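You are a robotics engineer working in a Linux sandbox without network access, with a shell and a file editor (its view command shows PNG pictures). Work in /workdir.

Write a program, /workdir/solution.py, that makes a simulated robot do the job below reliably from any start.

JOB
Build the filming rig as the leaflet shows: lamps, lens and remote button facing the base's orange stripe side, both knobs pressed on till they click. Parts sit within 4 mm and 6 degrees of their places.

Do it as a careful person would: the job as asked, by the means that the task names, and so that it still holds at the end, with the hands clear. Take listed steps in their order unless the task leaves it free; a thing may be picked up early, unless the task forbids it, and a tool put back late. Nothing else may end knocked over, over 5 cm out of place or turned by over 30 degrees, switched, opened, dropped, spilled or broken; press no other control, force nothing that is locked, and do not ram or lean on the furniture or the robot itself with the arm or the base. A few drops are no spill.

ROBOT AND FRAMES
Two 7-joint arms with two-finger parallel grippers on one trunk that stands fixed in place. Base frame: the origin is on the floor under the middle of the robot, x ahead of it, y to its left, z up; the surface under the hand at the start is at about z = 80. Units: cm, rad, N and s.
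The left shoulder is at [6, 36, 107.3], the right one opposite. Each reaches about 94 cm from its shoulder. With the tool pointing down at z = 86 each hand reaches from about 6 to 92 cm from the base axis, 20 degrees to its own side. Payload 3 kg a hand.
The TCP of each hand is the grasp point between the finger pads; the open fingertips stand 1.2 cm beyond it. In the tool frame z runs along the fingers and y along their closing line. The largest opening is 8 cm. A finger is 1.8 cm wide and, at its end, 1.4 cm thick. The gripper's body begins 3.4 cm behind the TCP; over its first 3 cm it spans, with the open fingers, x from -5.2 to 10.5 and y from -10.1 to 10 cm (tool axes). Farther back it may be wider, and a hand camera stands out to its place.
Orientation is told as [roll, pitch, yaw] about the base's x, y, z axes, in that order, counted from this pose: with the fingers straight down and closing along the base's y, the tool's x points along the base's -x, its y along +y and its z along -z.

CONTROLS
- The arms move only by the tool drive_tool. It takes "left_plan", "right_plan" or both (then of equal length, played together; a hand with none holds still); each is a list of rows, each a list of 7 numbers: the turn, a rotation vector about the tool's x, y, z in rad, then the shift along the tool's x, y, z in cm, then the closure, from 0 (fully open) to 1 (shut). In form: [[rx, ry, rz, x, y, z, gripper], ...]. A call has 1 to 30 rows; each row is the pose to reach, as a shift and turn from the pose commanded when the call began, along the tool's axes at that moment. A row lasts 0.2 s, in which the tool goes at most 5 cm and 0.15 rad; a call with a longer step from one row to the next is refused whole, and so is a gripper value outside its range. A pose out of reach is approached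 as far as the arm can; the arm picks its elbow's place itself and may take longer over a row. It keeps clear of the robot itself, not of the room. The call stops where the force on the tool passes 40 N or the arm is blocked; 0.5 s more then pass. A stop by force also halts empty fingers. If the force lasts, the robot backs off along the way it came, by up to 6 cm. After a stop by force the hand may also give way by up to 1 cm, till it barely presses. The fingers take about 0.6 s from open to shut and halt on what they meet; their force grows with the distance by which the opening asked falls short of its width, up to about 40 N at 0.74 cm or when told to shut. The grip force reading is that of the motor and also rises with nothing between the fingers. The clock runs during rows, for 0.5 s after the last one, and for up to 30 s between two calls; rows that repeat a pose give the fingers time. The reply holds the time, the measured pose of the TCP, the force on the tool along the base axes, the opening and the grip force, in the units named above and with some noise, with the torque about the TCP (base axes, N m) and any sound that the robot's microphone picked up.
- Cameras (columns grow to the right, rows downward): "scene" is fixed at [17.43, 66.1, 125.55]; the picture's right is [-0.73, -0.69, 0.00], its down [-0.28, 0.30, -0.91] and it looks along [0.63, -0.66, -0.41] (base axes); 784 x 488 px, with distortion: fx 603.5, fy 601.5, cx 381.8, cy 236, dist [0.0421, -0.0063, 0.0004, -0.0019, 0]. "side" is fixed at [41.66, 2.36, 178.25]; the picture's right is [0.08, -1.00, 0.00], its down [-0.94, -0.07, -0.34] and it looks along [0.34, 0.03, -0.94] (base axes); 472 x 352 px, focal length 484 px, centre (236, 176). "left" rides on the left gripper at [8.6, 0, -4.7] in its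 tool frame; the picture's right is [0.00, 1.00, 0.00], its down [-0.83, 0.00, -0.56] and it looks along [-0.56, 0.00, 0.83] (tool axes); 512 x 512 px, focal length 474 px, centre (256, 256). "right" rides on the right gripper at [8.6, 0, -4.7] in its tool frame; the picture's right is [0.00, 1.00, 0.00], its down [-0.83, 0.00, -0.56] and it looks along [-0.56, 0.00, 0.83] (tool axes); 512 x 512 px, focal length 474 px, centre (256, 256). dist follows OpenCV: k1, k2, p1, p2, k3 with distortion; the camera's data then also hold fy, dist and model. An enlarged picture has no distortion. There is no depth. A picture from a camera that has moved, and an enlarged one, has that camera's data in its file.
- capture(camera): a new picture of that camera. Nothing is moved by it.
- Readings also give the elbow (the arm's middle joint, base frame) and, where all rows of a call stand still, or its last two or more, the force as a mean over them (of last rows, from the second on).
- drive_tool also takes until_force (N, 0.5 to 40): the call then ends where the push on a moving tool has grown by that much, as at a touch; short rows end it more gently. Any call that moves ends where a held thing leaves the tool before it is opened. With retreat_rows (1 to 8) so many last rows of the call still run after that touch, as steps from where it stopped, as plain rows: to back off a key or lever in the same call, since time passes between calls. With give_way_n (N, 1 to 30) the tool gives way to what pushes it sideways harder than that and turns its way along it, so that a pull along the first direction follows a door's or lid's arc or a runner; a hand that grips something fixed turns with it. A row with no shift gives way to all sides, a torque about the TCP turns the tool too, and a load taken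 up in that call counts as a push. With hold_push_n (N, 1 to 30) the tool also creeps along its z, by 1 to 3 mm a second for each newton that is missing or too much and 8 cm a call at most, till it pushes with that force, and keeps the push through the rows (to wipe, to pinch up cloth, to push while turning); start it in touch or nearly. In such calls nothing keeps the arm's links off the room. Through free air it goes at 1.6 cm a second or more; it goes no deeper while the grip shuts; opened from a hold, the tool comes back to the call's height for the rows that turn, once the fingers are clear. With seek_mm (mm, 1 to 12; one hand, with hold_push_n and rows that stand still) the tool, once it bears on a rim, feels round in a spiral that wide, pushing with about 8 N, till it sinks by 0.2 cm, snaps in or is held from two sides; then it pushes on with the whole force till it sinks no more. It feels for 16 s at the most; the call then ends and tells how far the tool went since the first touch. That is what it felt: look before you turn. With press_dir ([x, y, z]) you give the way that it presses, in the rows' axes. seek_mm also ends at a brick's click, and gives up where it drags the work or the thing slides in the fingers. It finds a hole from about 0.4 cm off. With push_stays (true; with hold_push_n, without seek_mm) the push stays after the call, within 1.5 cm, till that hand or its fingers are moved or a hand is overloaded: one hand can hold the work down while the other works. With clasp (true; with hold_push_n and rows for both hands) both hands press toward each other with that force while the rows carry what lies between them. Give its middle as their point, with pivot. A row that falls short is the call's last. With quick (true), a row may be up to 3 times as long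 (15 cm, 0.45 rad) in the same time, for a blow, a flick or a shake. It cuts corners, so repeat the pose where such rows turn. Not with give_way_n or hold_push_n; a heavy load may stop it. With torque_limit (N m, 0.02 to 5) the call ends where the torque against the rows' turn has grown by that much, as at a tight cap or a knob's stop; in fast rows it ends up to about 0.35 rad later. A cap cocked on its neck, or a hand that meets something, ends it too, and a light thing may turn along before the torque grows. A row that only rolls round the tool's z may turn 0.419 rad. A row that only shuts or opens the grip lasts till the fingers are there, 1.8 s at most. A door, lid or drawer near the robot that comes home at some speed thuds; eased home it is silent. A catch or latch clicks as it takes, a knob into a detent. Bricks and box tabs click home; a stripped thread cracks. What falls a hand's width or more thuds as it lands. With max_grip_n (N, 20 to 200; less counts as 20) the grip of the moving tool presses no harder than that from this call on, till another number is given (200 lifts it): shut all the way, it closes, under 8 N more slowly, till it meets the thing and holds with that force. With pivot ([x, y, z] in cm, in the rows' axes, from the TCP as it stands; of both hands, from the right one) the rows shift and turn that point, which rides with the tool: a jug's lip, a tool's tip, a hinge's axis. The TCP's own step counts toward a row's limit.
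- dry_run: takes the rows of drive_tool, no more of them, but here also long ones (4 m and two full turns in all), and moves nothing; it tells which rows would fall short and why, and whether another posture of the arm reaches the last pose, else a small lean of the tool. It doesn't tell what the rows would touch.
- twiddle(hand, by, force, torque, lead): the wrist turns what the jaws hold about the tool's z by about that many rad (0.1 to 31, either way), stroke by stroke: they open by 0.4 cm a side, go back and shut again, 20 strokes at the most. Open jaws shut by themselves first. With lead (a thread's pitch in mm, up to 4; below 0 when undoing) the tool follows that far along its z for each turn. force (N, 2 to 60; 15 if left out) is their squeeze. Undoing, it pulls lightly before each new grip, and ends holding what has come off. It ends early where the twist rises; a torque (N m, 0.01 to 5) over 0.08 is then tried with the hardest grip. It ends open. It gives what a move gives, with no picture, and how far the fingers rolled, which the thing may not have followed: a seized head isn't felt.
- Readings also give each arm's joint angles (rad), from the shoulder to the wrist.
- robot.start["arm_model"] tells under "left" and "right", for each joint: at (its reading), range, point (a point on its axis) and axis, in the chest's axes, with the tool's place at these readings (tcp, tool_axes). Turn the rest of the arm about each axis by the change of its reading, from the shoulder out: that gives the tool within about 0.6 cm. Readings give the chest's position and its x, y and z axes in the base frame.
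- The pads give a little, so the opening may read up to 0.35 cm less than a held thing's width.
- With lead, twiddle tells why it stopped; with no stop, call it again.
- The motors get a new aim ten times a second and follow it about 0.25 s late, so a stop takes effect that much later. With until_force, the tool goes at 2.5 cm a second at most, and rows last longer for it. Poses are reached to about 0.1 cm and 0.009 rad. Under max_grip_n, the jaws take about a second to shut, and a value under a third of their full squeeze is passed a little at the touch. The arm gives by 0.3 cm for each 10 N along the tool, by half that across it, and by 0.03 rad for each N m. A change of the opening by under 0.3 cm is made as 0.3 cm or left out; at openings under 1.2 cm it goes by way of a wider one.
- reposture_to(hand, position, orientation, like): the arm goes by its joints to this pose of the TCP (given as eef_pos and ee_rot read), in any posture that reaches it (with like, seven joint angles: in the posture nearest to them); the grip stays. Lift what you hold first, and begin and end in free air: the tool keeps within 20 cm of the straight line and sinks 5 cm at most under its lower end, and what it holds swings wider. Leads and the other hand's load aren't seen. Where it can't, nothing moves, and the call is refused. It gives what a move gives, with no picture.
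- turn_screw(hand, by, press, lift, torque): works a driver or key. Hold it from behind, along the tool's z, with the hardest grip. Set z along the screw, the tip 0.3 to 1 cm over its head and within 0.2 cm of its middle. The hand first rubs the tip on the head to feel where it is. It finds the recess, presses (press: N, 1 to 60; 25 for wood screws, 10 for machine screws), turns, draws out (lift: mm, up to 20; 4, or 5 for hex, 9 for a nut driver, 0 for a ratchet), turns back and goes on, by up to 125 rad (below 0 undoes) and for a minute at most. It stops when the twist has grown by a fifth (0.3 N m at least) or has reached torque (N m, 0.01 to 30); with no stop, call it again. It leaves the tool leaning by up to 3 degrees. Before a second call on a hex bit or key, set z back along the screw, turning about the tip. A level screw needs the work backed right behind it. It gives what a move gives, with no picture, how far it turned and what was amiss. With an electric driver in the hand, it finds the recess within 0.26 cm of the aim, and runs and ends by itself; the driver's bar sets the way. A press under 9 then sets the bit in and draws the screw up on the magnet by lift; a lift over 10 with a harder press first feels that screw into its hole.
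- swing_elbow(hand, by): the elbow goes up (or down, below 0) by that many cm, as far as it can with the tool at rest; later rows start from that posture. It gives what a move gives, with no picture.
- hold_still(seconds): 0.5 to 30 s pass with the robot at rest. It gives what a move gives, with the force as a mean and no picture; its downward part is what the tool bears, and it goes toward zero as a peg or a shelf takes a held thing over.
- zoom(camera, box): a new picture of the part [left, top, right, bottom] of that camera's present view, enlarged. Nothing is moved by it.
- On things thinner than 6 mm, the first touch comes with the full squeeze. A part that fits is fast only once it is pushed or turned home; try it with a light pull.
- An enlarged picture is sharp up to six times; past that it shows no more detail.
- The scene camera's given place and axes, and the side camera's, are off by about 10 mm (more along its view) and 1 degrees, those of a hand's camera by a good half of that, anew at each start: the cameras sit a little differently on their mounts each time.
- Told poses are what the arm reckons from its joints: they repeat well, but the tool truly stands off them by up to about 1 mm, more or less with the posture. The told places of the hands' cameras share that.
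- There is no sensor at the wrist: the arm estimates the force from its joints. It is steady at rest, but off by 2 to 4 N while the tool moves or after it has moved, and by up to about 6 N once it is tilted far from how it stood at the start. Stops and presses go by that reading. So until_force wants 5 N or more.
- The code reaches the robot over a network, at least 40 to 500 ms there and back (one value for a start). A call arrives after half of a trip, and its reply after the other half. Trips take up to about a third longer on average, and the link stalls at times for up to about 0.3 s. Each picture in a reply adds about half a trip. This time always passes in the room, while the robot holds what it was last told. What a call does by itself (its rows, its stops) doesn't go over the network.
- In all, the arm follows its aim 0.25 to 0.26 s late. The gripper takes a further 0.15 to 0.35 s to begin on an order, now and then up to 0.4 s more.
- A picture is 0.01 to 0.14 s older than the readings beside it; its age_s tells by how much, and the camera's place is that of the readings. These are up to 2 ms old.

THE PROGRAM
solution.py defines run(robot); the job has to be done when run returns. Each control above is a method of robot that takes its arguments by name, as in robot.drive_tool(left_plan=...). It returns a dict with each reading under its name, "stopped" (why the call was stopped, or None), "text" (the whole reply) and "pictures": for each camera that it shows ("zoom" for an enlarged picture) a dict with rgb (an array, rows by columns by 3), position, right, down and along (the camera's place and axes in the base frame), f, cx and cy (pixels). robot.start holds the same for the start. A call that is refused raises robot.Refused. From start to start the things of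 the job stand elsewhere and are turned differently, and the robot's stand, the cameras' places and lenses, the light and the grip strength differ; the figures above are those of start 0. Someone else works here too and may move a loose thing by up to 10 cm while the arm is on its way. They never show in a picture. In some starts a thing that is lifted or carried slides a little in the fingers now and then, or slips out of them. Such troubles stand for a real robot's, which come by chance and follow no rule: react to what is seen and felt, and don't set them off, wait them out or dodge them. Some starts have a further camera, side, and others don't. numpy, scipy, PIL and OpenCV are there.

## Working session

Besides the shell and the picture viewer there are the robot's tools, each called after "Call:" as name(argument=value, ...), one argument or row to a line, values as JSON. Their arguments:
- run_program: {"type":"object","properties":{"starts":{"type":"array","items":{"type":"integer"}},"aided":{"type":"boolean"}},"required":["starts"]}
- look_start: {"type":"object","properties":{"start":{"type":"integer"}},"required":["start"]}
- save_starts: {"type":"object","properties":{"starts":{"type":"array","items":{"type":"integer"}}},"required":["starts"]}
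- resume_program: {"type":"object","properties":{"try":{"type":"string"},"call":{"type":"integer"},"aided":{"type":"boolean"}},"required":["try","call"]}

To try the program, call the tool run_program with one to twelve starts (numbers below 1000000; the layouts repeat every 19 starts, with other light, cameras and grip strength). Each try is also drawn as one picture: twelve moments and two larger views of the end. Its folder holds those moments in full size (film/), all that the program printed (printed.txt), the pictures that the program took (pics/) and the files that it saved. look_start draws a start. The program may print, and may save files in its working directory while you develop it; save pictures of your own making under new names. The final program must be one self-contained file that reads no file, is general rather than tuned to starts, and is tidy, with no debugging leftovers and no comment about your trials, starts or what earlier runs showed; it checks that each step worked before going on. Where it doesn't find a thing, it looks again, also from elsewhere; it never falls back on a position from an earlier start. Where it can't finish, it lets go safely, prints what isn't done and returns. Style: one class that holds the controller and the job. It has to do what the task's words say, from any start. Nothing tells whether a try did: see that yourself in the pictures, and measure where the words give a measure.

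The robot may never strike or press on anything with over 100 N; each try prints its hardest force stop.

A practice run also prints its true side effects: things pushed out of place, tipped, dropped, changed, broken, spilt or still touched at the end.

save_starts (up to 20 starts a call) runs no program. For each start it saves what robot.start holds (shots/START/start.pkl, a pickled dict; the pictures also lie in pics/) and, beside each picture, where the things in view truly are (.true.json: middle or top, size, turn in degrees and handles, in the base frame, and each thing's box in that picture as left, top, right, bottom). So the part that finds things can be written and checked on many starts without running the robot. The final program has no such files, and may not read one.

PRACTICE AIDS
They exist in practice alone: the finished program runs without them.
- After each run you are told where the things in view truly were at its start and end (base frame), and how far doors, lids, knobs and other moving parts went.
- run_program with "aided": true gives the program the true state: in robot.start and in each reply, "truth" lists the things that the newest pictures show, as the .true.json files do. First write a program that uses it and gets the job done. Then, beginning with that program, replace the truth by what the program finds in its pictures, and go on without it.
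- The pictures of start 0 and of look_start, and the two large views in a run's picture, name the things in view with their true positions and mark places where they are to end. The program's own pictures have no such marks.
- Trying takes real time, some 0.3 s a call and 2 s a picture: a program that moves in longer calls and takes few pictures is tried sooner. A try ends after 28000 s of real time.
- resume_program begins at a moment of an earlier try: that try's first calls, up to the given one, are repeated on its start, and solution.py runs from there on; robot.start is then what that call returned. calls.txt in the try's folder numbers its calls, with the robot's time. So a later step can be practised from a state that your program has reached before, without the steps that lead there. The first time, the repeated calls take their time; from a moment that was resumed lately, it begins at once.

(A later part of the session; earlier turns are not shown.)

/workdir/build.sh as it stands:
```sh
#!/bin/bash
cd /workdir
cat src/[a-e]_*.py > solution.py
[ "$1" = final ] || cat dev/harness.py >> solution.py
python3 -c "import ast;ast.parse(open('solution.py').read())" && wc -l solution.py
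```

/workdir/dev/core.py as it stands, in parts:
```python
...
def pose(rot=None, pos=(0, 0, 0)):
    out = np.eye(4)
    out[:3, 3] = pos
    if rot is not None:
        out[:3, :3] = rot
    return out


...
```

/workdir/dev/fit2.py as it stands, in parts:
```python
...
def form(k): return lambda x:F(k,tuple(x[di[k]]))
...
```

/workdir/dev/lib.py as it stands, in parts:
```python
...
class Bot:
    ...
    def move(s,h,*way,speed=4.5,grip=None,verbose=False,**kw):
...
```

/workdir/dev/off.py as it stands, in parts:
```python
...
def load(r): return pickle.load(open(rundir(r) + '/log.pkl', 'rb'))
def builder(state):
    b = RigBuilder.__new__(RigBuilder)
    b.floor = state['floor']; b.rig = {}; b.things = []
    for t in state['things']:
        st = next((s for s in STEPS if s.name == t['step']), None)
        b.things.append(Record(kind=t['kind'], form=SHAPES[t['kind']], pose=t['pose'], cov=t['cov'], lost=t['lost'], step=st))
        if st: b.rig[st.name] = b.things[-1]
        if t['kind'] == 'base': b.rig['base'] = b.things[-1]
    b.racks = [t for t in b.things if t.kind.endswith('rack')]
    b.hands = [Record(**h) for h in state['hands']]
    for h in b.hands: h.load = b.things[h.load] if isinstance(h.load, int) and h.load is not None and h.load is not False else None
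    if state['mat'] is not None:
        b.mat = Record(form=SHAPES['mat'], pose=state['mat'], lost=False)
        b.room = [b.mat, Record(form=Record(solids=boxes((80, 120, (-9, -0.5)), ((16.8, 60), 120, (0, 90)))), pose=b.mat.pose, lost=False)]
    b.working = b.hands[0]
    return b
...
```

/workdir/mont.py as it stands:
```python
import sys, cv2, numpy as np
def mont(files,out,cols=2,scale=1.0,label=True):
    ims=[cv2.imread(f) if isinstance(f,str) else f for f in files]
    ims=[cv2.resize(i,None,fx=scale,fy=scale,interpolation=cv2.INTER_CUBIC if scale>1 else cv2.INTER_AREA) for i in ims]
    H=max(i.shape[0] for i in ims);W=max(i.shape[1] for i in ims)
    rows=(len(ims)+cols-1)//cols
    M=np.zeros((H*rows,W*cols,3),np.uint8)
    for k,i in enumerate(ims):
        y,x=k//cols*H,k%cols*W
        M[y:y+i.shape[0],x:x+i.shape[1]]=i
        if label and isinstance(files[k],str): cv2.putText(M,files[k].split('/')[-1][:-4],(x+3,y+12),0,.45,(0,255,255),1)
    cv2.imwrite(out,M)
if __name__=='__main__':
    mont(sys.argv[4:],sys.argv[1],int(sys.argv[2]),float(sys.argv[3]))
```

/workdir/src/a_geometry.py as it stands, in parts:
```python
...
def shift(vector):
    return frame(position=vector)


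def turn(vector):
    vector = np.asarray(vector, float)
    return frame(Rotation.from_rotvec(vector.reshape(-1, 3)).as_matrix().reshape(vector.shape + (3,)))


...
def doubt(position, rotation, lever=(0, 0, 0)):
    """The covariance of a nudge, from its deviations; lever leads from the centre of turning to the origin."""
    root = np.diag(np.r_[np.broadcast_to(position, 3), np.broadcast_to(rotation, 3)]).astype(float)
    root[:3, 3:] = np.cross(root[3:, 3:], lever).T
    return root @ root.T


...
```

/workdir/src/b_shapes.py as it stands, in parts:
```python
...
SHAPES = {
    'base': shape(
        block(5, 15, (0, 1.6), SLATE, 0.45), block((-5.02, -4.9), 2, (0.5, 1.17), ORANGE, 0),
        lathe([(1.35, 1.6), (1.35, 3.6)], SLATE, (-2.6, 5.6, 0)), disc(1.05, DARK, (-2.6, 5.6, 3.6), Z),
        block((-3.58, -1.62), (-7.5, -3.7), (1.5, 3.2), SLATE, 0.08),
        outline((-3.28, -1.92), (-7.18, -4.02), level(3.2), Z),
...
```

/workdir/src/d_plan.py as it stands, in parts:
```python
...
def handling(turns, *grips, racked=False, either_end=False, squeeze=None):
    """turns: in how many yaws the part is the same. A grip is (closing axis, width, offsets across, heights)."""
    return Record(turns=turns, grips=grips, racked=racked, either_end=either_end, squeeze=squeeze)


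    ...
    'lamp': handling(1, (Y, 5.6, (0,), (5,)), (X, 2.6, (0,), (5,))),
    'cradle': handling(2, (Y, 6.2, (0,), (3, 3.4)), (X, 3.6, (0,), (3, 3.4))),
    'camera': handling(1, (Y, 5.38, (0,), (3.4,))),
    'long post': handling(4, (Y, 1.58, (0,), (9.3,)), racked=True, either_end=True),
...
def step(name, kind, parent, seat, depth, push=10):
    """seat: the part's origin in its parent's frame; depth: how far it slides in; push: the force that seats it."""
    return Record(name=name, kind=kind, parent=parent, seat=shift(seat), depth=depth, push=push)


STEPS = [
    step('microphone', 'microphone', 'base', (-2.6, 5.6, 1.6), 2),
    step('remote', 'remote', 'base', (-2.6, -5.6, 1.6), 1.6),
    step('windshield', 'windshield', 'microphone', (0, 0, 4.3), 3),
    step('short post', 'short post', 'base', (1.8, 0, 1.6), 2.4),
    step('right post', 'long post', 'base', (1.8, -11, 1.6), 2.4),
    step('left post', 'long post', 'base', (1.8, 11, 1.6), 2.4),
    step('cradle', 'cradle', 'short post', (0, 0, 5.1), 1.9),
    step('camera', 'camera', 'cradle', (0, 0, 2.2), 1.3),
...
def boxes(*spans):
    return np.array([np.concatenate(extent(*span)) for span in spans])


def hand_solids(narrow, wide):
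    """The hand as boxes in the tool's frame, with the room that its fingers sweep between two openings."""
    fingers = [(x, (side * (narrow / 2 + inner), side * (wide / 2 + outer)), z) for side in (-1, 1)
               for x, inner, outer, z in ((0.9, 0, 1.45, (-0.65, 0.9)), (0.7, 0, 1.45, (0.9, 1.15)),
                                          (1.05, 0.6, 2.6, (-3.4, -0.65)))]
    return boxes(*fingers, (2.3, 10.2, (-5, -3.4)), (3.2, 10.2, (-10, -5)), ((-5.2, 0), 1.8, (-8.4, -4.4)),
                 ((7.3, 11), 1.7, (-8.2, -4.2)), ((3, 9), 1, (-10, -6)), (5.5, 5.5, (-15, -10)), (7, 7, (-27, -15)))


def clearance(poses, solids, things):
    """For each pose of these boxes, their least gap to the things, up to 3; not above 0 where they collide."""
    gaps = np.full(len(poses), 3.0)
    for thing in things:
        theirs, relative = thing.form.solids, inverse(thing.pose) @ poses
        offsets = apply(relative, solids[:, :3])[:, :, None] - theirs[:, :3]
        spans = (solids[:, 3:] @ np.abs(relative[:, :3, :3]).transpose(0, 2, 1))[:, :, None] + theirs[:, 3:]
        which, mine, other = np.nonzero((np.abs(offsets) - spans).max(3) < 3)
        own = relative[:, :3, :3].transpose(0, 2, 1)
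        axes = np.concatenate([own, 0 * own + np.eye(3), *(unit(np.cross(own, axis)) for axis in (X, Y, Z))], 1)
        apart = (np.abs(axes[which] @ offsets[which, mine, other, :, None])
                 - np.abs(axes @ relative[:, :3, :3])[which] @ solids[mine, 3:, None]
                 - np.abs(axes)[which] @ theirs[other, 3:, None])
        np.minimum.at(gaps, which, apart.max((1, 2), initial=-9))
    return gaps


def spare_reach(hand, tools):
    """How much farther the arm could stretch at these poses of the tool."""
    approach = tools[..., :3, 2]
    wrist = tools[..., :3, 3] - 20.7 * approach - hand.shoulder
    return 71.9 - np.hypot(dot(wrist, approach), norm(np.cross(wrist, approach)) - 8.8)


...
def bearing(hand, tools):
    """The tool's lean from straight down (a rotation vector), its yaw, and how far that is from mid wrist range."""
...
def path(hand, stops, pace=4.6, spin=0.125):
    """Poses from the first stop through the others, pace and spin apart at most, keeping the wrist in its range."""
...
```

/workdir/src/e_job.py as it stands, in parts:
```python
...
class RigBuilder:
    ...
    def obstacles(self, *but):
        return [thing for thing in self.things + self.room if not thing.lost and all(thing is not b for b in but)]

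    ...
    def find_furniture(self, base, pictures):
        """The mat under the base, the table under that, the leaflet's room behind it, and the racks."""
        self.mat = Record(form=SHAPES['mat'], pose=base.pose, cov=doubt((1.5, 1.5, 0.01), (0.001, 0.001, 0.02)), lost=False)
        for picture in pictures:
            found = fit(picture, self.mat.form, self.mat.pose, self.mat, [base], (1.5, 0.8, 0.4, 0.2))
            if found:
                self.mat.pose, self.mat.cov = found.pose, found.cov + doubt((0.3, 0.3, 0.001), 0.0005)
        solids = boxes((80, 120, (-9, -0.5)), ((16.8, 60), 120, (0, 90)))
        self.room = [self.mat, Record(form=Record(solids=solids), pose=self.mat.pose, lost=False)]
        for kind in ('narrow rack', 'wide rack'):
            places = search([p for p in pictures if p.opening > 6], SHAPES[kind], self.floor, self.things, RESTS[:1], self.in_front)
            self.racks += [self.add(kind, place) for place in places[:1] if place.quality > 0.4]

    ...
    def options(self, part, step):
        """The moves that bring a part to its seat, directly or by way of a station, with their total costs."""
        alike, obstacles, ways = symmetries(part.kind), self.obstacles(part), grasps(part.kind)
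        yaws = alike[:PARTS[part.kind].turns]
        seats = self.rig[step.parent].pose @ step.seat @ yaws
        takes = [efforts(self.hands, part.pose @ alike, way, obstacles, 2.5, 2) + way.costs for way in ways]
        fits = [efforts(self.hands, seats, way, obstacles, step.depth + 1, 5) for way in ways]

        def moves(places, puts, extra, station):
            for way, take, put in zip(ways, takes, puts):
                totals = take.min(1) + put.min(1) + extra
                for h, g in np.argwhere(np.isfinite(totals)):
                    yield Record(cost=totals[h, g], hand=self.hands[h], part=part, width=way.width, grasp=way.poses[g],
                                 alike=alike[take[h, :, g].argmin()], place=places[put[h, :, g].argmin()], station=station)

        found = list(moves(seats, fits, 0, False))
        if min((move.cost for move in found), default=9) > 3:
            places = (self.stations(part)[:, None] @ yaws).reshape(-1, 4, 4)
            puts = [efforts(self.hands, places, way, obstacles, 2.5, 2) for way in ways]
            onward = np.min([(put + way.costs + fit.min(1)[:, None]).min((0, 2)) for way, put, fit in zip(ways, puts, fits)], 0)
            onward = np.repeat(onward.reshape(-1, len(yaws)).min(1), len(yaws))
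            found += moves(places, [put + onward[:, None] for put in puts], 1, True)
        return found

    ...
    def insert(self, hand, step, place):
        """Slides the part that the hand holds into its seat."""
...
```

View /workdir/runs/008_start3/film.png

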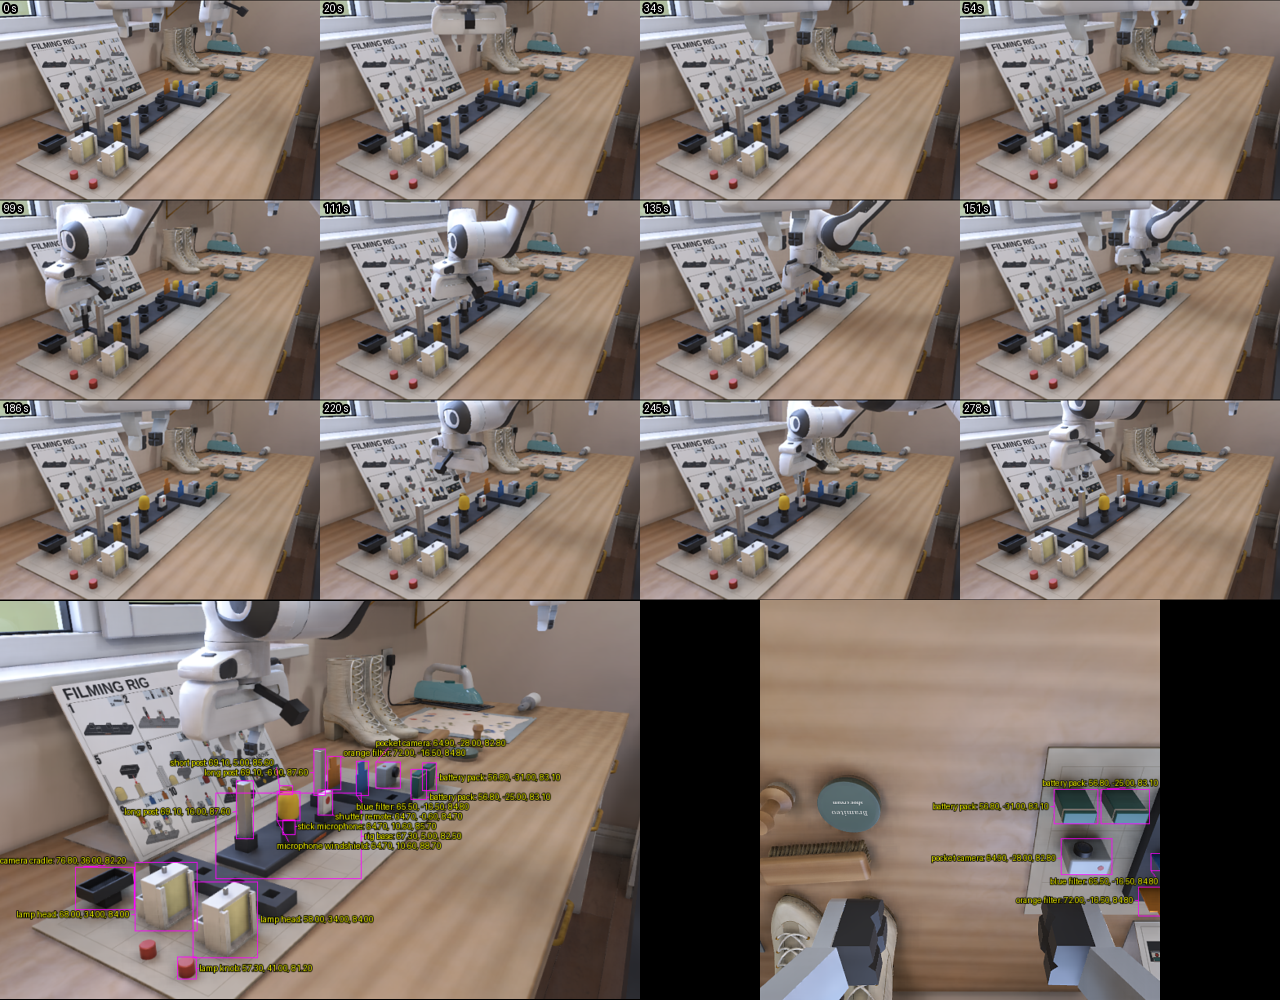

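```bash
cd /workdir; OMP_NUM_THREADS=1 python3 - <<'E'
import numpy as np, pickle
s=pickle.load(open('shots/3/start.pkl','rb')); d=s['pictures']['scene']
R=np.c_[d['right'],d['down'],d['along']]; c=np.array(d['position'])
def ray(u,v): u*=784/640; v*=488/400; return R@np.array([(u-d['cx'])/d['f'],(v-d['cy'])/d['f'],1])
r=ray(126,258); b=c+r*(80-c[2])/r[2]; print(b)
r=ray(52,85); t=c+r*(b[1]-c[1])/r[1]; print(t, np.degrees(np.arctan2(t[0]-b[0],t[2]-b[2])))
E
python3 mont.py v/sc.png 4 0.5 $(for i in 0 1 2 4 5 6 7 9 10 13 16 17; do ls shots/$i/pics/*scene.png; done)
```

```text
[85.10938112 29.23837456 80.        ]
[ 97.35387238  29.23837456 106.16803042] 25.075737637758007
```

View /workdir/v/sc.png

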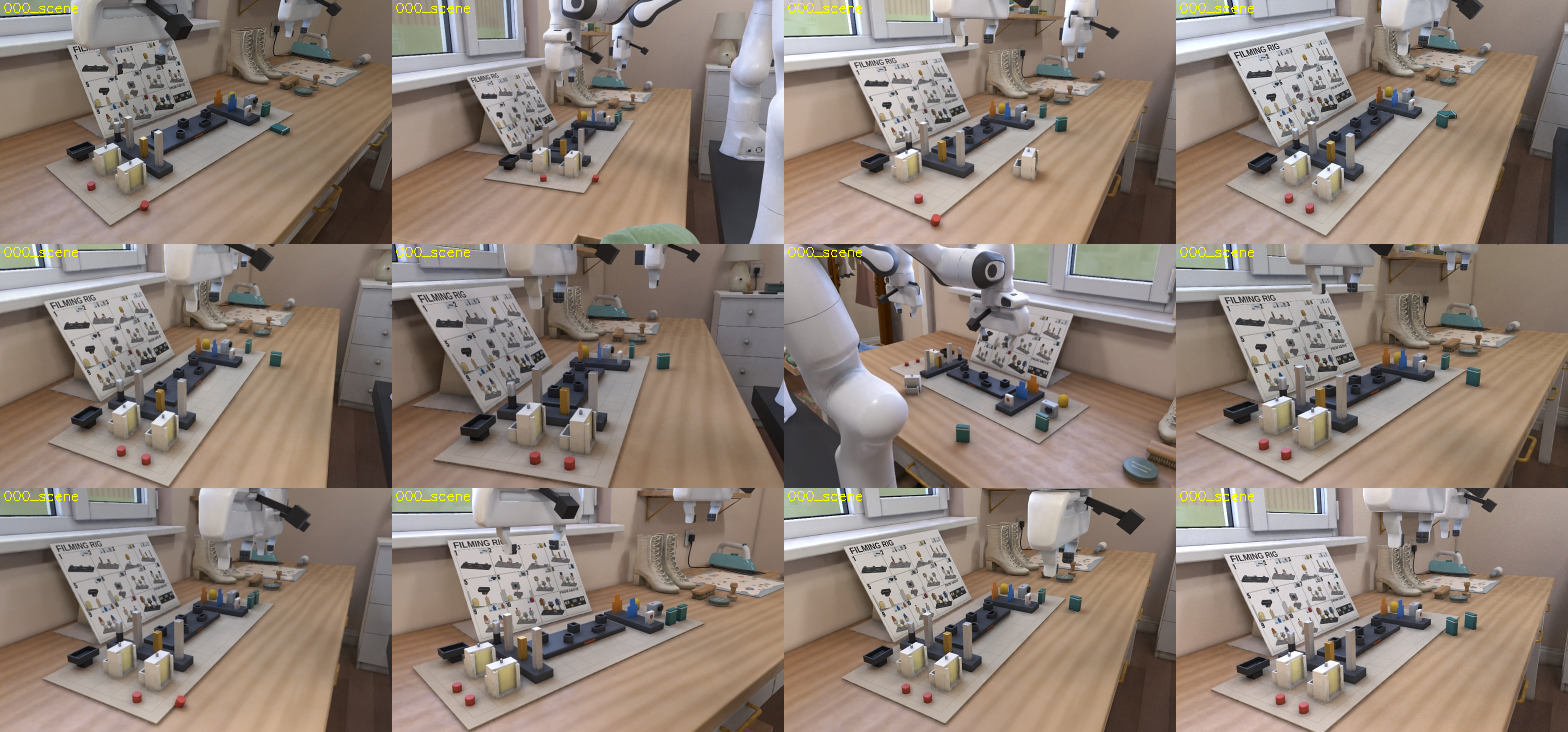

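```bash
cd /workdir; python3 - <<'E'
p='src/e_job.py'; s=open(p).read()
s=s.replace("""        solids = boxes((80, 120, (-9, -0.5)), ((16.8, 60), 120, (0, 90)))
        self.room = [self.mat, Record(form=Record(solids=solids), pose=self.mat.pose, lost=False)]
""","""        self.room = [self.mat, *surroundings(self.mat.pose)]
""")
open(p,'w').write(s)
p='src/d_plan.py'; s=open(p).read()
s=s.replace("""def clearance(poses""","""def surroundings(mat):
    \"\"\"The table under the mat, the leaflet that leans behind it, and the wall.\"\"\"
    return [Record(form=Record(solids=boxes(spans)), pose=mat @ pose, lost=False) for pose, spans in (
        (np.eye(4), (80, 120, (-9, -0.5))), (shift(17 * X) @ turn(0.4 * Y), ((0, 9), 28, (0, 32))),
        (shift(27 * X), ((0, 9), 120, (0, 90))))]


def clearance(poses""")
open(p,'w').write(s)
p='dev/off.py'; s=open(p).read()
s=s.replace("[b.mat, Record(form=Record(solids=boxes((80, 120, (-9, -0.5)), ((16.8, 60), 120, (0, 90)))), pose=b.mat.pose, lost=False)]","[b.mat, *surroundings(b.mat.pose)]")
open(p,'w').write(s)
E
cat > dev/simplan.py <<'E'
"""plans the whole job offline for a layout, from nominal places"""
import sys; sys.path.insert(0,'/workdir/dev')
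from off import *
import json
ST=load('008_start3')['end']
NAMES={'rig base':'base','lamp head':'lamp','battery pack':'battery','camera cradle':'cradle','pocket camera':'camera','stick microphone':'microphone','microphone windshield':'windshield','shutter remote':'remote','lamp knob':'knob'}
def nominal(base):
    b=builder(ST); B=shift([*base,80.5]); b.things=[]; b.rig={}; b.floor=80.5
    def add(k,p): b.things.append(Record(kind=k,form=SHAPES[k],pose=B@shift(p),cov=doubt(.05,.005),lost=False,step=None)); return b.things[-1]
    b.rig['base']=add('base',(0,0,0)); b.racks=[add('narrow rack',(-1,20.5,0)),add('wide rack',(-2,-21.5,0))]
    for k,p in [('long post',(-10,20.5,.4)),('long post',(2,20.5,.4)),('short post',(-4,20.5,.4)),('microphone',(8,20.5,.4)),('lamp',(-10,29,0)),('lamp',(0,29,0)),('cradle',(9.5,31,0)),('knob',(-10,36,0)),('knob',(-4,36,0)),('battery',(-10.5,-30,0)),('battery',(-10.5,-36,0)),('camera',(-2,-33,0)),('windshield',(6.5,-33,0)),('remote',(-8.5,-21.5,.4)),('blue filter',(-2,-21.5,.4)),('orange filter',(4.5,-21.5,.4))]: add(k,p)
    b.mat=Record(form=SHAPES['mat'],pose=B@shift([-.8,0,0]),lost=False); b.room=[b.mat,*surroundings(b.mat.pose)]
    return b
def go(b):
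    for st in STEPS:
        for _ in range(3):
            moves=sorted((m for p in b.things if p.kind==st.kind and not p.step for m in b.options(p,st)),key=lambda m:m.cost)
            if not moves: print('  ',st.name,'NONE'); p=[p for p in b.things if p.kind==st.kind and not p.step][0]; p.pose=b.rig[st.parent].pose@st.seat; break
            m=moves[0]; p=m.part
            o=[(np.degrees(bearing(m.hand,t)[0][:2]).round(),round(np.degrees(bearing(m.hand,t)[1])),round(float(spare_reach(m.hand,t)),1), round(float(clearance(t[None],hand_solids(m.width,m.width+1.2),b.obstacles(p))[0]),2)) for t in (p.pose@m.alike@m.grasp,m.place@m.grasp)]
            print(f'   {st.name:14s}',m.hand.name[0],f'{m.cost:4.1f} w{m.width}','STATION' if m.station else '',m.grasp[:3,3].round(2),*o[0],'->',*o[1])
            p.pose=m.place
            if not m.station: break
        p.step=st; b.rig[st.name]=p; p.pose=b.rig[st.parent].pose@st.seat
if __name__=='__main__':
    for a in sys.argv[1:]:
        print(a); go(nominal([float(x) for x in a.split(',')]))
E
OMP_NUM_THREADS=1 python3 dev/simplan.py 67.3,5 77.3,5 77.3,-5 67.3,-15; ./build.sh
```

```text
67.3,5
   microphone     l  0.4 w1.8  [0.  0.  5.9] [ 0. -0.] -30 10.6 0.92 -> [ 0. -0.] -30 16.7 2.35
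   remote         r  0.9 w3  [0.  0.  4.2] [ 0. -0.] 0 24.4 1.15 -> [ 0. -0.] 0 12.1 0.3
   windshield     r  0.6 w3.4  [0.  0.  2.3] [ 0. -0.] -30 12.3 1.15 -> [ 0. -0.] 90 5.7 0.8
   short post     l  7.7 w1.58 STATION [0.  0.  5.9] [-56.   0.] 90 22.3 0.15 -> [ 40. -40.] -135 16.9 3.0
   short post     r  0.3 w1.58  [0.  0.  5.9] [ 0. -0.] 45 18.2 2.5 -> [ 0. -0.] 90 5.4 1.6
   right post     l  0.3 w1.58  [0.  0.  9.3] [ 0. -0.] 0 28.2 2.86 -> [ 0. -0.] 0 4.7 3.0
   left post      l  0.2 w1.58  [0.  0.  9.3] [ 0. -0.] 0 16.4 2.86 -> [ 0. -0.] 0 14.3 1.65
   cradle         l  0.8 w6.2  [0.  0.  3.4] [0. 7.] 0 7.3 1.74 -> [0. 7.] 0 7.9 0.82
   camera NONE
   right lamp     l  0.3 w5.6  [0. 0. 5.] [ 0. -0.] 0 19.4 1.85 -> [ 0. -0.] 0 4.2 2.01
   left lamp      l  0.2 w5.6  [0. 0. 5.] [ 0. -0.] 0 29.4 1.85 -> [ 0. -0.] 0 13.7 2.01
   left battery   l  3.2 w1.6 STATION [0.  0.  4.2] [-7.  0.] -90 3.1 2.77 -> [-5. -5.] -45 15.7 0.68
   left battery   l  1.2 w3.8  [0.7 0.  4.3] [ 0. -0.] -135 13.4 0.87 -> [ 0. -0.] 0 11.1 0.52
   right battery  r  0.9 w3.8  [0.7 0.  4.3] [ 0. -0.] 0 28.9 3.0 -> [ 0. -0.] 0 7.6 0.52
   blue filter    r  1.3 w0.3  [0.  0.  7.9] [ 0. -0.] 90 18.2 2.2 -> [ 0. -0.] 90 10.8 0.2
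   orange filter  r  2.3 w0.3  [0.  0.8 7.9] [15. -0.] 90 13.5 3.0 -> [15. -0.] 90 3.0 0.28
   right knob     l  1.1 w1.8  [0.  0.  1.7] [ 0. -0.] 0 23.0 0.55 -> [ 0. -0.] 0 3.7 0.41
   left knob      l  1.0 w1.8  [0.  0.  1.7] [ 0. -0.] 0 28.9 0.55 -> [ 0. -0.] 0 13.1 0.41
77.3,5
   microphone     l  1.1 w1.8  [0.  0.  5.9] [-3. -6.] -30 3.0 0.26 -> [-3. -6.] -30 9.9 2.55
   remote         r  1.0 w3  [0.  0.  4.2] [ 0. -0.] 0 14.9 1.15 -> [ 0. -0.] 0 3.4 0.3
   windshield     r  1.7 w3.4  [0.  0.  2.3] [15. -0.] 90 2.7 0.48 -> [  7. -13.] 30 2.7 0.47
   short post     l  8.2 w1.58 STATION [0.  0.  5.9] [-56.   0.] 90 12.5 0.15 -> [ 40. -40.] -135 5.9 1.75
   short post     l  0.7 w1.58  [0.  0.  5.9] [-5. -5.] -45 7.8 2.37 -> [-0. -7.] 0 3.6 0.49
   right post     l  1.6 w1.58  [0.  0.  9.3] [ -0. -24.] 0 26.0 2.86 -> [ -0. -24.] 0 3.1 3.0
   left post      l  0.3 w1.58  [0.  0.  9.3] [ 0. -0.] 0 6.6 2.86 -> [ 0. -0.] 0 4.7 1.65
   cradle         l  3.1 w6.2  [0. 0. 3.] [ 0. -7.] -180 2.2 1.3 -> [ 0. -7.] -180 3.5 0.43
   camera NONE
   right lamp     l  1.7 w5.6  [0. 0. 5.] [  0. -24.] 0 26.6 1.66 -> [  0. -24.] 0 2.9 2.01
   left lamp      l  0.3 w5.6  [0. 0. 5.] [ 0. -0.] 0 9.4 1.85 -> [ 0. -0.] 0 4.3 2.01
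   left battery   r  3.5 w1.6 STATION [0.  0.  4.2] [ 0. -0.] 90 18.9 2.4 -> [ 0. -0.] 45 12.4 0.87
   left battery   l  1.6 w3.8  [0.7 0.  4.3] [-5. -5.] -45 7.1 0.7 -> [ 0. -7.] 0 4.1 0.32
   right battery  r  2.6 w3.8  [0.7 0.  4.6] [  0. -15.] 0 23.8 3.0 -> [  0. -15.] 0 3.4 0.15
   blue filter    r  2.0 w0.3  [ 0.  -0.8  7.9] [ 7. -0.] 90 9.5 3.0 -> [ 7. -0.] 90 3.2 0.25
   orange filter  r  2.7 w0.3 STATION [0.  0.  7.9] [ 7. -0.] 90 3.0 3.0 -> [ 5. -5.] 45 14.7 2.47
   orange filter  l  1.2 w2.4  [0.  0.  7.5] [-5. -5.] -45 7.8 1.29 -> [ 0. -7.] 0 7.8 0.61
   right knob     l  2.9 w1.8  [0.  0.  1.7] [  0. -24.] 0 19.9 0.36 -> [  0. -24.] 0 2.5 0.3
   left knob      l  1.1 w1.8  [0.  0.  1.7] [ 0. -0.] 0 19.0 0.55 -> [ 0. -0.] 0 3.7 0.41
77.3,-5
   microphone     l  1.6 w1.8  [0.  0.  5.9] [-3. -6.] -30 1.2 0.26 -> [-3. -6.] -30 5.9 2.55
   remote         r  0.9 w3  [0.  0.  4.2] [ 0. -0.] 0 17.2 1.15 -> [ 0. -0.] 0 7.4 0.3
   windshield     r  0.7 w3.4  [0.  0.  2.3] [-3. -6.] -30 4.8 0.88 -> [ 0. -7.] 0 5.0 0.8
   short post     l  8.7 w1.58 STATION [0.  0.  5.9] [-56.   0.] 90 12.7 0.15 -> [ 40. -40.] -135 7.4 2.43
   short post     r  0.7 w1.58  [0.  0.  5.9] [ 5. -5.] 45 13.9 1.81 -> [ 7. -0.] 90 2.2 2.03
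   right post     r  0.6 w1.58  [0.  0.  9.3] [-0. -7.] 0 2.5 2.86 -> [-0. -7.] 0 7.2 3.0
   left post      l  0.4 w1.58  [0.  0.  9.3] [-0. -7.] 0 6.9 2.86 -> [-0. -7.] 0 3.9 1.73
   cradle         l  3.2 w6.2  [0.  0.  3.4] [ -0. -15.] -180 4.1 1.4 -> [ -0. -15.] -180 1.3 0.78
   camera NONE
   right lamp     l  1.6 w5.6 STATION [0. 0. 5.] [ 0. -0.] 0 8.4 1.85 -> [ 0. -0.] 0 6.5 2.0
   right lamp     r  0.3 w5.6  [0. 0. 5.] [ 0. -0.] 0 11.5 2.0 -> [ 0. -0.] 0 4.2 2.01
   left lamp      l  0.5 w5.6  [0. 0. 5.] [ 0. -7.] 0 20.6 1.77 -> [ 0. -7.] 0 3.5 2.01
   left battery   r  4.8 w1.6 STATION [0.  0.  4.2] [ 0. -0.] 90 19.8 2.4 -> [ 0. -0.] 45 16.0 0.87
   left battery   l  2.9 w3.8  [0.7 0.  4.6] [-11. -11.] -45 3.5 0.8 -> [  0. -15.] 0 3.4 0.15
   right battery  r  1.3 w3.8  [0.7 0.  4.3] [ 0. -7.] 0 21.3 3.0 -> [ 0. -7.] 0 4.0 0.32
   blue filter    r  1.4 w0.3  [0.  0.  7.9] [ 0. -0.] 90 10.7 2.2 -> [ 0. -0.] 90 5.1 0.2
   orange filter  r  2.8 w0.3 STATION [0.  0.  7.9] [ 7. -0.] 90 4.5 3.0 -> [ 5. -5.] 45 7.8 0.97
   orange filter  l  1.3 w2.4  [0.  0.  7.5] [-5. -5.] -45 14.8 2.36 -> [-0. -7.] 0 4.4 0.61
   right knob     l  3.1 w1.8 STATION [0.  0.  1.7] [ 0. -0.] 0 13.1 0.55 -> [ 0. -0.] 0 6.4 0.55
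   right knob     r  1.1 w1.8  [0.  0.  1.7] [ 0. -0.] 0 11.4 0.55 -> [ 0. -0.] 0 3.7 0.41
   left knob      l  1.4 w1.8  [0.  0.  1.7] [-0. -7.] 0 21.3 0.47 -> [-0. -7.] 0 2.9 0.36
67.3,-15
   microphone     l  0.3 w1.8  [0.  0.  5.9] [ 0. -0.] -30 5.0 0.92 -> [ 0. -0.] -30 6.5 2.35
   remote         r  0.9 w3  [0.  0.  4.2] [ 0. -0.] 0 27.9 1.15 -> [ 0. -0.] 0 20.0 0.3
   windshield     r  0.5 w3.4  [0.  0.  2.3] [ 0. -0.] -30 11.7 1.15 -> [ 0. -0.] 0 16.2 0.8
   short post     l  9.5 w1.58 STATION [0.  0.  5.9] [-56.   0.] 90 20.8 0.15 -> [ -0. -56.] -180 7.1 3.0
   short post     r  0.3 w1.58  [0.  0.  5.9] [ 0. -0.] 0 28.1 3.0 -> [ 0. -0.] 90 14.2 1.6
   right post     r  0.2 w1.58  [0.  0.  9.3] [ 0. -0.] 0 14.6 2.86 -> [ 0. -0.] 0 16.6 3.0
   left post      l  0.3 w1.58  [0.  0.  9.3] [ 0. -0.] 0 10.3 2.86 -> [ 0. -0.] -90 5.8 2.65
   cradle         l  1.6 w6.2  [0.  0.  3.4] [0. 7.] 0 4.6 1.74 -> [-0. -7.] -180 1.4 0.82
   camera NONE
   right lamp     r  0.3 w5.6  [0. 0. 5.] [ 0. -0.] 0 9.0 1.85 -> [ 0. -0.] 0 16.0 2.01
   left lamp      l  0.3 w5.6  [0. 0. 5.] [ 0. -0.] 0 15.6 1.85 -> [ 0. -0.] 0 5.3 2.01
   left battery   r  3.3 w1.6 STATION [0.  0.  4.2] [ 0. -0.] 90 29.1 2.4 -> [ 0. -0.] 45 28.1 0.87
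   left battery   r  1.0 w3.8  [0.7 0.  4.3] [ 0. -0.] 0 27.0 3.0 -> [ 0. -0.] 0 6.7 0.52
   right battery  r  1.3 w3.8  [0.7 0.  4.3] [ 0. -0.] 135 28.5 0.77 -> [ 0. -0.] 0 13.2 0.52
   blue filter    r  1.4 w0.3  [0.  0.  7.9] [ 0. -0.] 90 21.3 2.2 -> [ 0. -0.] 90 16.8 0.2
   orange filter  r  1.4 w0.3  [0.  0.  7.9] [ 0. -0.] 90 14.8 2.2 -> [ 0. -0.] 90 9.9 0.2
   right knob     r  1.1 w1.8  [0.  0.  1.7] [ 0. -0.] 60 3.9 0.55 -> [ 0. -0.] 0 15.3 0.41
   left knob      l  1.1 w1.8  [0.  0.  1.7] [ 0. -0.] -30 21.3 0.55 -> [ 0. -0.] 0 4.8 0.41
1261 solution.py
```

```bash
cd /workdir; python3 - <<'E'
p='src/d_plan.py'; s=open(p).read()
s=s.replace("""    step('short post', 'short post', 'base', (1.8, 0, 1.6), 2.4),
    step('right post', 'long post', 'base', (1.8, -11, 1.6), 2.4),
""","""    step('right post', 'long post', 'base', (1.8, -11, 1.6), 2.4),
    step('short post', 'short post', 'base', (1.8, 0, 1.6), 2.4),
""")
s=s.replace("(2.3, 10.2, (-5, -3.4)), (3.2, 10.2, (-10, -5))","(2.3, 10.1, (-5, -3.4)), (3.2, 10.1, (-10, -5))")
s=s.replace("""handling(1, (Y, 5.38, (0,), (3.4,))),""","""handling(1, (Y, 5.38, (0,), (3.4,)), (X, 2.78, (-1.55,), (3.7,))),""")
s=s.replace("""handling(2, (Y, 6.2, (0,), (3, 3.4)), (X, 3.6, (0,), (3, 3.4))),""","""handling(2, (Y, 6.2, (0,), (3, 3.4, 3.8)), (X, 3.6, (0,), (3, 3.4, 3.8))),""")
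open(p,'w').write(s)
p='src/e_job.py'; s=open(p).read()
s=s.replace("""        if min((move.cost for move in found), default=9) > 3:""","""        slenderness = part.form.half[2] / part.form.half[:2].min()
        if min((move.cost for move in found), default=9) > 3 and slenderness < 10:""")
s=s.replace("for put in puts], 1, True)","for put in puts], 1 + 0.05 * slenderness ** 2, True)")
open(p,'w').write(s)
E
OMP_NUM_THREADS=1 python3 dev/simplan.py 67.3,5 72.3,5 77.3,5 77.3,-5 | grep -E "^[0-9]|post|cradle|camera|orange"; ./build.sh
```

```text
67.3,5
   right post     l  0.3 w1.58  [0.  0.  9.3] [ 0. -0.] 0 28.2 2.86 -> [ 0. -0.] 0 4.7 3.0
   short post     l  0.8 w1.58  [0.  0.  5.9] [-0. -7.] 0 24.9 0.58 -> [-7.  0.] -90 11.5 1.0
   left post      l  0.2 w1.58  [0.  0.  9.3] [ 0. -0.] 0 16.4 2.86 -> [ 0. -0.] 0 14.3 1.65
   cradle         l  0.8 w6.2  [0.  0.  3.4] [0. 7.] 0 7.3 1.74 -> [0. 7.] 0 7.9 0.82
   camera         r  1.3 w5.38  [0.  0.  3.4] [ 0. -0.] 0 20.8 0.2 -> [ 0. -0.] 0 5.2 0.95
   orange filter  r  2.3 w0.3  [0.  0.8 7.9] [15. -0.] 90 13.5 3.0 -> [15. -0.] 90 3.0 0.28
72.3,5
   right post     l  0.5 w1.58  [0.  0.  9.3] [-0. -7.] 0 25.8 2.86 -> [-0. -7.] 0 2.7 3.0
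   short post     l  0.8 w1.58  [0.  0.  5.9] [-0. -7.] 0 19.9 0.58 -> [-7.  0.] -90 6.9 1.0
   left post      l  0.2 w1.58  [0.  0.  9.3] [ 0. -0.] 0 11.5 2.86 -> [ 0. -0.] 0 9.5 1.65
   cradle         l  0.9 w6.2  [0.  0.  3.4] [ 0. -0.] 0 4.9 0.6 -> [ 0. -0.] 0 5.8 0.9
   camera         r  1.5 w5.38  [0.  0.  3.4] [ 0. -7.] 0 18.2 0.2 -> [ 0. -7.] 0 3.1 0.87
   orange filter  r  4.5 w0.3  [ 0.  -0.8  7.9] [34. -0.] 90 9.5 3.0 -> [34. -0.] 90 2.5 0.25
77.3,5
   right post     l  1.6 w1.58  [0.  0.  9.3] [ -0. -24.] 0 26.0 2.86 -> [ -0. -24.] 0 3.1 3.0
   short post     l  1.0 w1.58  [0.  0.  5.9] [-0. -7.] 0 15.0 0.58 -> [-7.  0.] -90 2.2 1.0
   left post      l  0.3 w1.58  [0.  0.  9.3] [ 0. -0.] 0 6.6 2.86 -> [ 0. -0.] 0 4.7 1.65
   cradle         l  3.1 w6.2  [0. 0. 3.] [ 0. -7.] -180 2.2 1.3 -> [ 0. -7.] -180 3.5 0.43
   camera         r  2.9 w5.38 STATION [0.  0.  3.4] [ 0. -0.] 0 10.9 0.2 -> [ 0. -0.] 0 6.5 2.0
   camera         l  0.6 w5.38  [0.  0.  3.4] [ 0. -7.] 0 13.6 2.1 -> [ 0. -7.] 0 3.4 0.87
   orange filter NONE
77.3,-5
   right post     r  0.6 w1.58  [0.  0.  9.3] [-0. -7.] 0 2.5 2.86 -> [-0. -7.] 0 7.2 3.0
   short post     l  3.6 w1.58  [0.  0.  5.9] [ -0. -24.] 0 17.5 1.9 -> [-24.   0.] -90 0.5 0.21
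   left post      l  0.4 w1.58  [0.  0.  9.3] [-0. -7.] 0 6.9 2.86 -> [-0. -7.] 0 3.9 1.73
   cradle         l  3.2 w6.2  [0.  0.  3.4] [ -0. -15.] -180 4.1 1.4 -> [ -0. -15.] -180 1.3 0.78
   camera         r  1.5 w5.38  [0.  0.  3.4] [ 0. -7.] 0 13.7 0.2 -> [ 0. -7.] 0 3.4 0.87
   orange filter  r  4.5 w0.3  [0.  0.8 7.9] [34. -0.] 90 4.8 3.0 -> [34. -0.] 90 2.6 0.25
1262 solution.py
```

Call:
run_program(
  starts=[3,14,13],
)

```text
start 3: the program ran to its end; ended at 639 s after 298 calls; force stops 0; side effects: lamp knob left is still touched; picture: runs/009_start3/film.png
truly, at the start (base frame, cm): rig base middle [67.3, 5.0, 82.5], turned -90.0 degrees; long post middle [57.3, 25.5, 86.4], turned -90.0 degrees; long post middle [69.3, 25.5, 86.4], turned -90.0 degrees; short post middle [63.3, 25.5, 84.4], turned -90.0 degrees; lamp head middle [58.0, 34.0, 84.0], turned -90.0 degrees; battery pack middle [56.8, -25.0, 83.1], turned -90.0 degrees; orange filter middle [72.0, -16.5, 84.8], turned -90.0 degrees; lamp head middle [68.0, 34.0, 84.0], turned -90.0 degrees; battery pack middle [56.8, -31.0, 83.1], turned -90.0 degrees; blue filter middle [65.5, -16.5, 84.8], turned -90.0 degrees; camera cradle middle [76.8, 36.0, 82.2], turned -90.0 degrees; pocket camera middle [64.9, -28.0, 82.8], turned -90.0 degrees; stick microphone middle [75.3, 25.5, 84.5], turned -90.0 degrees; microphone windshield middle [73.8, -28.0, 82.6], turned -90.0 degrees; shutter remote middle [58.8, -16.5, 83.5], turned -90.0 degrees; lamp knob middle [57.3, 41.0, 81.2], turned -90.0 degrees
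truly, at the end (base frame, cm): rig base middle [67.3, 5.0, 82.5], turned -90.0 degrees; long post middle [69.2, -6.0, 87.6], turned -90.0 degrees; long post middle [69.2, 16.0, 87.6], turned -90.0 degrees; short post middle [69.1, 5.0, 85.6], turned 180.0 degrees; lamp head middle [70.1, 16.0, 94.4], turned -90.0 degrees; battery pack middle [71.7, 16.0, 93.8], turned 90.0 degrees; orange filter middle [68.1, 16.0, 95.3], turned -90.0 degrees; lamp head middle [70.1, -6.0, 94.4], turned -90.0 degrees; battery pack middle [71.6, -6.0, 93.8], turned -90.0 degrees; blue filter middle [68.1, -6.0, 95.3], turned -90.0 degrees; camera cradle middle [69.1, 5.0, 89.0], turned -91.0 degrees; pocket camera middle [68.7, 5.0, 91.9], turned -91.0 degrees; stick microphone middle [64.7, 10.6, 85.7], turned -97.0 degrees; microphone windshield middle [35.3, -4.0, 82.1], turned -122.0 degrees; shutter remote middle [64.7, -0.7, 84.7], turned -90.0 degrees; lamp knob middle [70.2, 15.7, 103.7], turned -86.0 degrees
FAILED ^^^^^^^^
  File "solution.py", line 1132, in sight
    self.track_load(picture, hand)
    ~~~~~~~~~~~~~~~^^^^^^^^^^^^^^^
  File "solution.py", line 1011, in track_load
    raise RuntimeError(f'the {part.kind} is not to be seen in the fingers')
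RuntimeError: the knob is not to be seen in the fingers

time 638.4 done 15

start 14: the program ran to its end; ended at 282 s after 150 calls; force stops 0; side effects: none; picture: runs/009_start14/film.png
truly, at the start (base frame, cm): rig base middle [72.3, 0.0, 82.5], turned -90.0 degrees; long post middle [62.3, 20.5, 86.4], turned -90.0 degrees; long post middle [74.3, 20.5, 86.4], turned -90.0 degrees; short post middle [68.3, 20.5, 84.4], turned -90.0 degrees; lamp head middle [63.0, 29.0, 84.0], turned -90.0 degrees; battery pack middle [61.8, -30.0, 83.1], turned -90.0 degrees; orange filter middle [77.0, -21.5, 84.8], turned -90.0 degrees; lamp head middle [73.0, 29.0, 84.0], turned -90.0 degrees; battery pack middle [50.6, -28.4, 82.6], turned -73.0 degrees; blue filter middle [70.5, -21.5, 84.8], turned -90.0 degrees; camera cradle middle [81.8, 31.0, 82.2], turned -90.0 degrees; pocket camera middle [69.9, -33.0, 82.8], turned -90.0 degrees; stick microphone middle [80.3, 20.5, 84.5], turned -90.0 degrees; microphone windshield middle [78.8, -33.0, 82.6], turned -90.0 degrees; shutter remote middle [63.8, -21.5, 83.5], turned -90.0 degrees; lamp knob middle [62.3, 36.0, 81.2], turned -90.0 degrees
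truly, at the end (base frame, cm): rig base middle [72.3, 0.0, 82.5], turned -90.0 degrees; long post middle [74.1, -11.0, 87.6], turned -90.0 degrees; long post middle [74.1, 11.0, 87.6], turned -90.0 degrees; short post middle [74.1, 0.0, 85.6], turned 180.0 degrees; lamp head middle [63.0, 29.0, 84.0], turned -90.0 degrees; battery pack middle [61.8, -30.0, 83.1], turned -90.0 degrees; orange filter middle [77.0, -21.5, 84.8], turned -90.0 degrees; lamp head middle [73.0, 29.0, 84.0], turned -90.0 degrees; battery pack middle [50.6, -28.4, 82.6], turned -73.0 degrees; blue filter middle [70.5, -21.5, 84.8], turned -90.0 degrees; camera cradle middle [74.1, 0.0, 89.0], turned -91.0 degrees; pocket camera middle [70.0, -33.1, 82.8], turned -90.0 degrees; stick microphone middle [69.7, 5.6, 85.7], turned -137.0 degrees; microphone windshield middle [69.6, 5.6, 88.7], turned -74.0 degrees; shutter remote middle [69.7, -5.6, 84.7], turned -90.0 degrees; lamp knob middle [62.3, 36.0, 81.2], turned -90.0 degrees
FAILED ^^^^^^^^^^^^^^^^^^^^^^^^^^^^^^^^^^^^^^^^^
  File "solution.py", line 774, in drive
    self.mind_load(hand)
    ~~~~~~~~~~~~~~^^^^^^
  File "solution.py", line 785, in mind_load
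    raise RuntimeError(f'the {part.kind} slipped out of the fingers')
RuntimeError: the camera slipped out of the fingers

time 281.9 done 7

start 13: the program ran to its end; ended at 327 s after 183 calls; force stops 0; side effects: none; picture: runs/009_start13/film.png
truly, at the start (base frame, cm): rig base middle [77.3, 5.0, 82.5], turned -90.0 degrees; long post middle [67.3, 25.5, 86.4], turned -90.0 degrees; long post middle [79.3, 25.5, 86.4], turned -90.0 degrees; short post middle [73.3, 25.5, 84.4], turned -90.0 degrees; lamp head middle [68.0, 34.0, 84.0], turned -90.0 degrees; battery pack middle [66.8, -25.0, 83.1], turned -90.0 degrees; orange filter middle [82.0, -16.5, 84.8], turned -90.0 degrees; lamp head middle [78.0, 34.0, 84.0], turned -90.0 degrees; battery pack middle [66.8, -31.0, 83.1], turned -90.0 degrees; blue filter middle [75.5, -16.5, 84.8], turned -90.0 degrees; camera cradle middle [86.8, 36.0, 82.2], turned -90.0 degrees; pocket camera middle [74.9, -28.0, 82.8], turned -90.0 degrees; stick microphone middle [85.3, 25.5, 84.5], turned -90.0 degrees; microphone windshield middle [83.8, -28.0, 82.6], turned -90.0 degrees; shutter remote middle [68.8, -16.5, 83.5], turned -90.0 degrees; lamp knob middle [67.3, 41.0, 81.2], turned -90.0 degrees
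truly, at the end (base frame, cm): rig base middle [77.3, 5.0, 82.5], turned -90.0 degrees; long post middle [79.1, -6.0, 87.6], turned -90.0 degrees; long post middle [79.1, 16.0, 87.6], turned -90.0 degrees; short post middle [79.1, 5.0, 85.6], turned -180.0 degrees; lamp head middle [66.5, 33.2, 84.0], turned -92.0 degrees; battery pack middle [66.8, -25.0, 83.1], turned -90.0 degrees; orange filter middle [82.0, -16.5, 84.8], turned -90.0 degrees; lamp head middle [78.0, 34.0, 84.0], turned -90.0 degrees; battery pack middle [66.8, -31.0, 83.1], turned -90.0 degrees; blue filter middle [75.5, -16.5, 84.8], turned -90.0 degrees; camera cradle middle [79.1, 5.0, 89.0], turned -90.0 degrees; pocket camera middle [78.7, 5.0, 91.9], turned -90.0 degrees; stick microphone middle [74.7, 10.6, 85.7], turned -98.0 degrees; microphone windshield middle [74.7, 10.6, 88.7], turned -25.0 degrees; shutter remote middle [74.7, -0.6, 84.7], turned -90.0 degrees; lamp knob middle [67.3, 41.0, 81.2], turned -90.0 degrees
FAILED ^^^^^^^^^^^^^^^^^^^^^^^^^^^^^^^^^^^^^^^^^^^
  File "solution.py", line 774, in drive
    self.mind_load(hand)
    ~~~~~~~~~~~~~~^^^^^^
  File "solution.py", line 785, in mind_load
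    raise RuntimeError(f'the {part.kind} slipped out of the fingers')
RuntimeError: the lamp slipped out of the fingers

time 326.8 done 8
```

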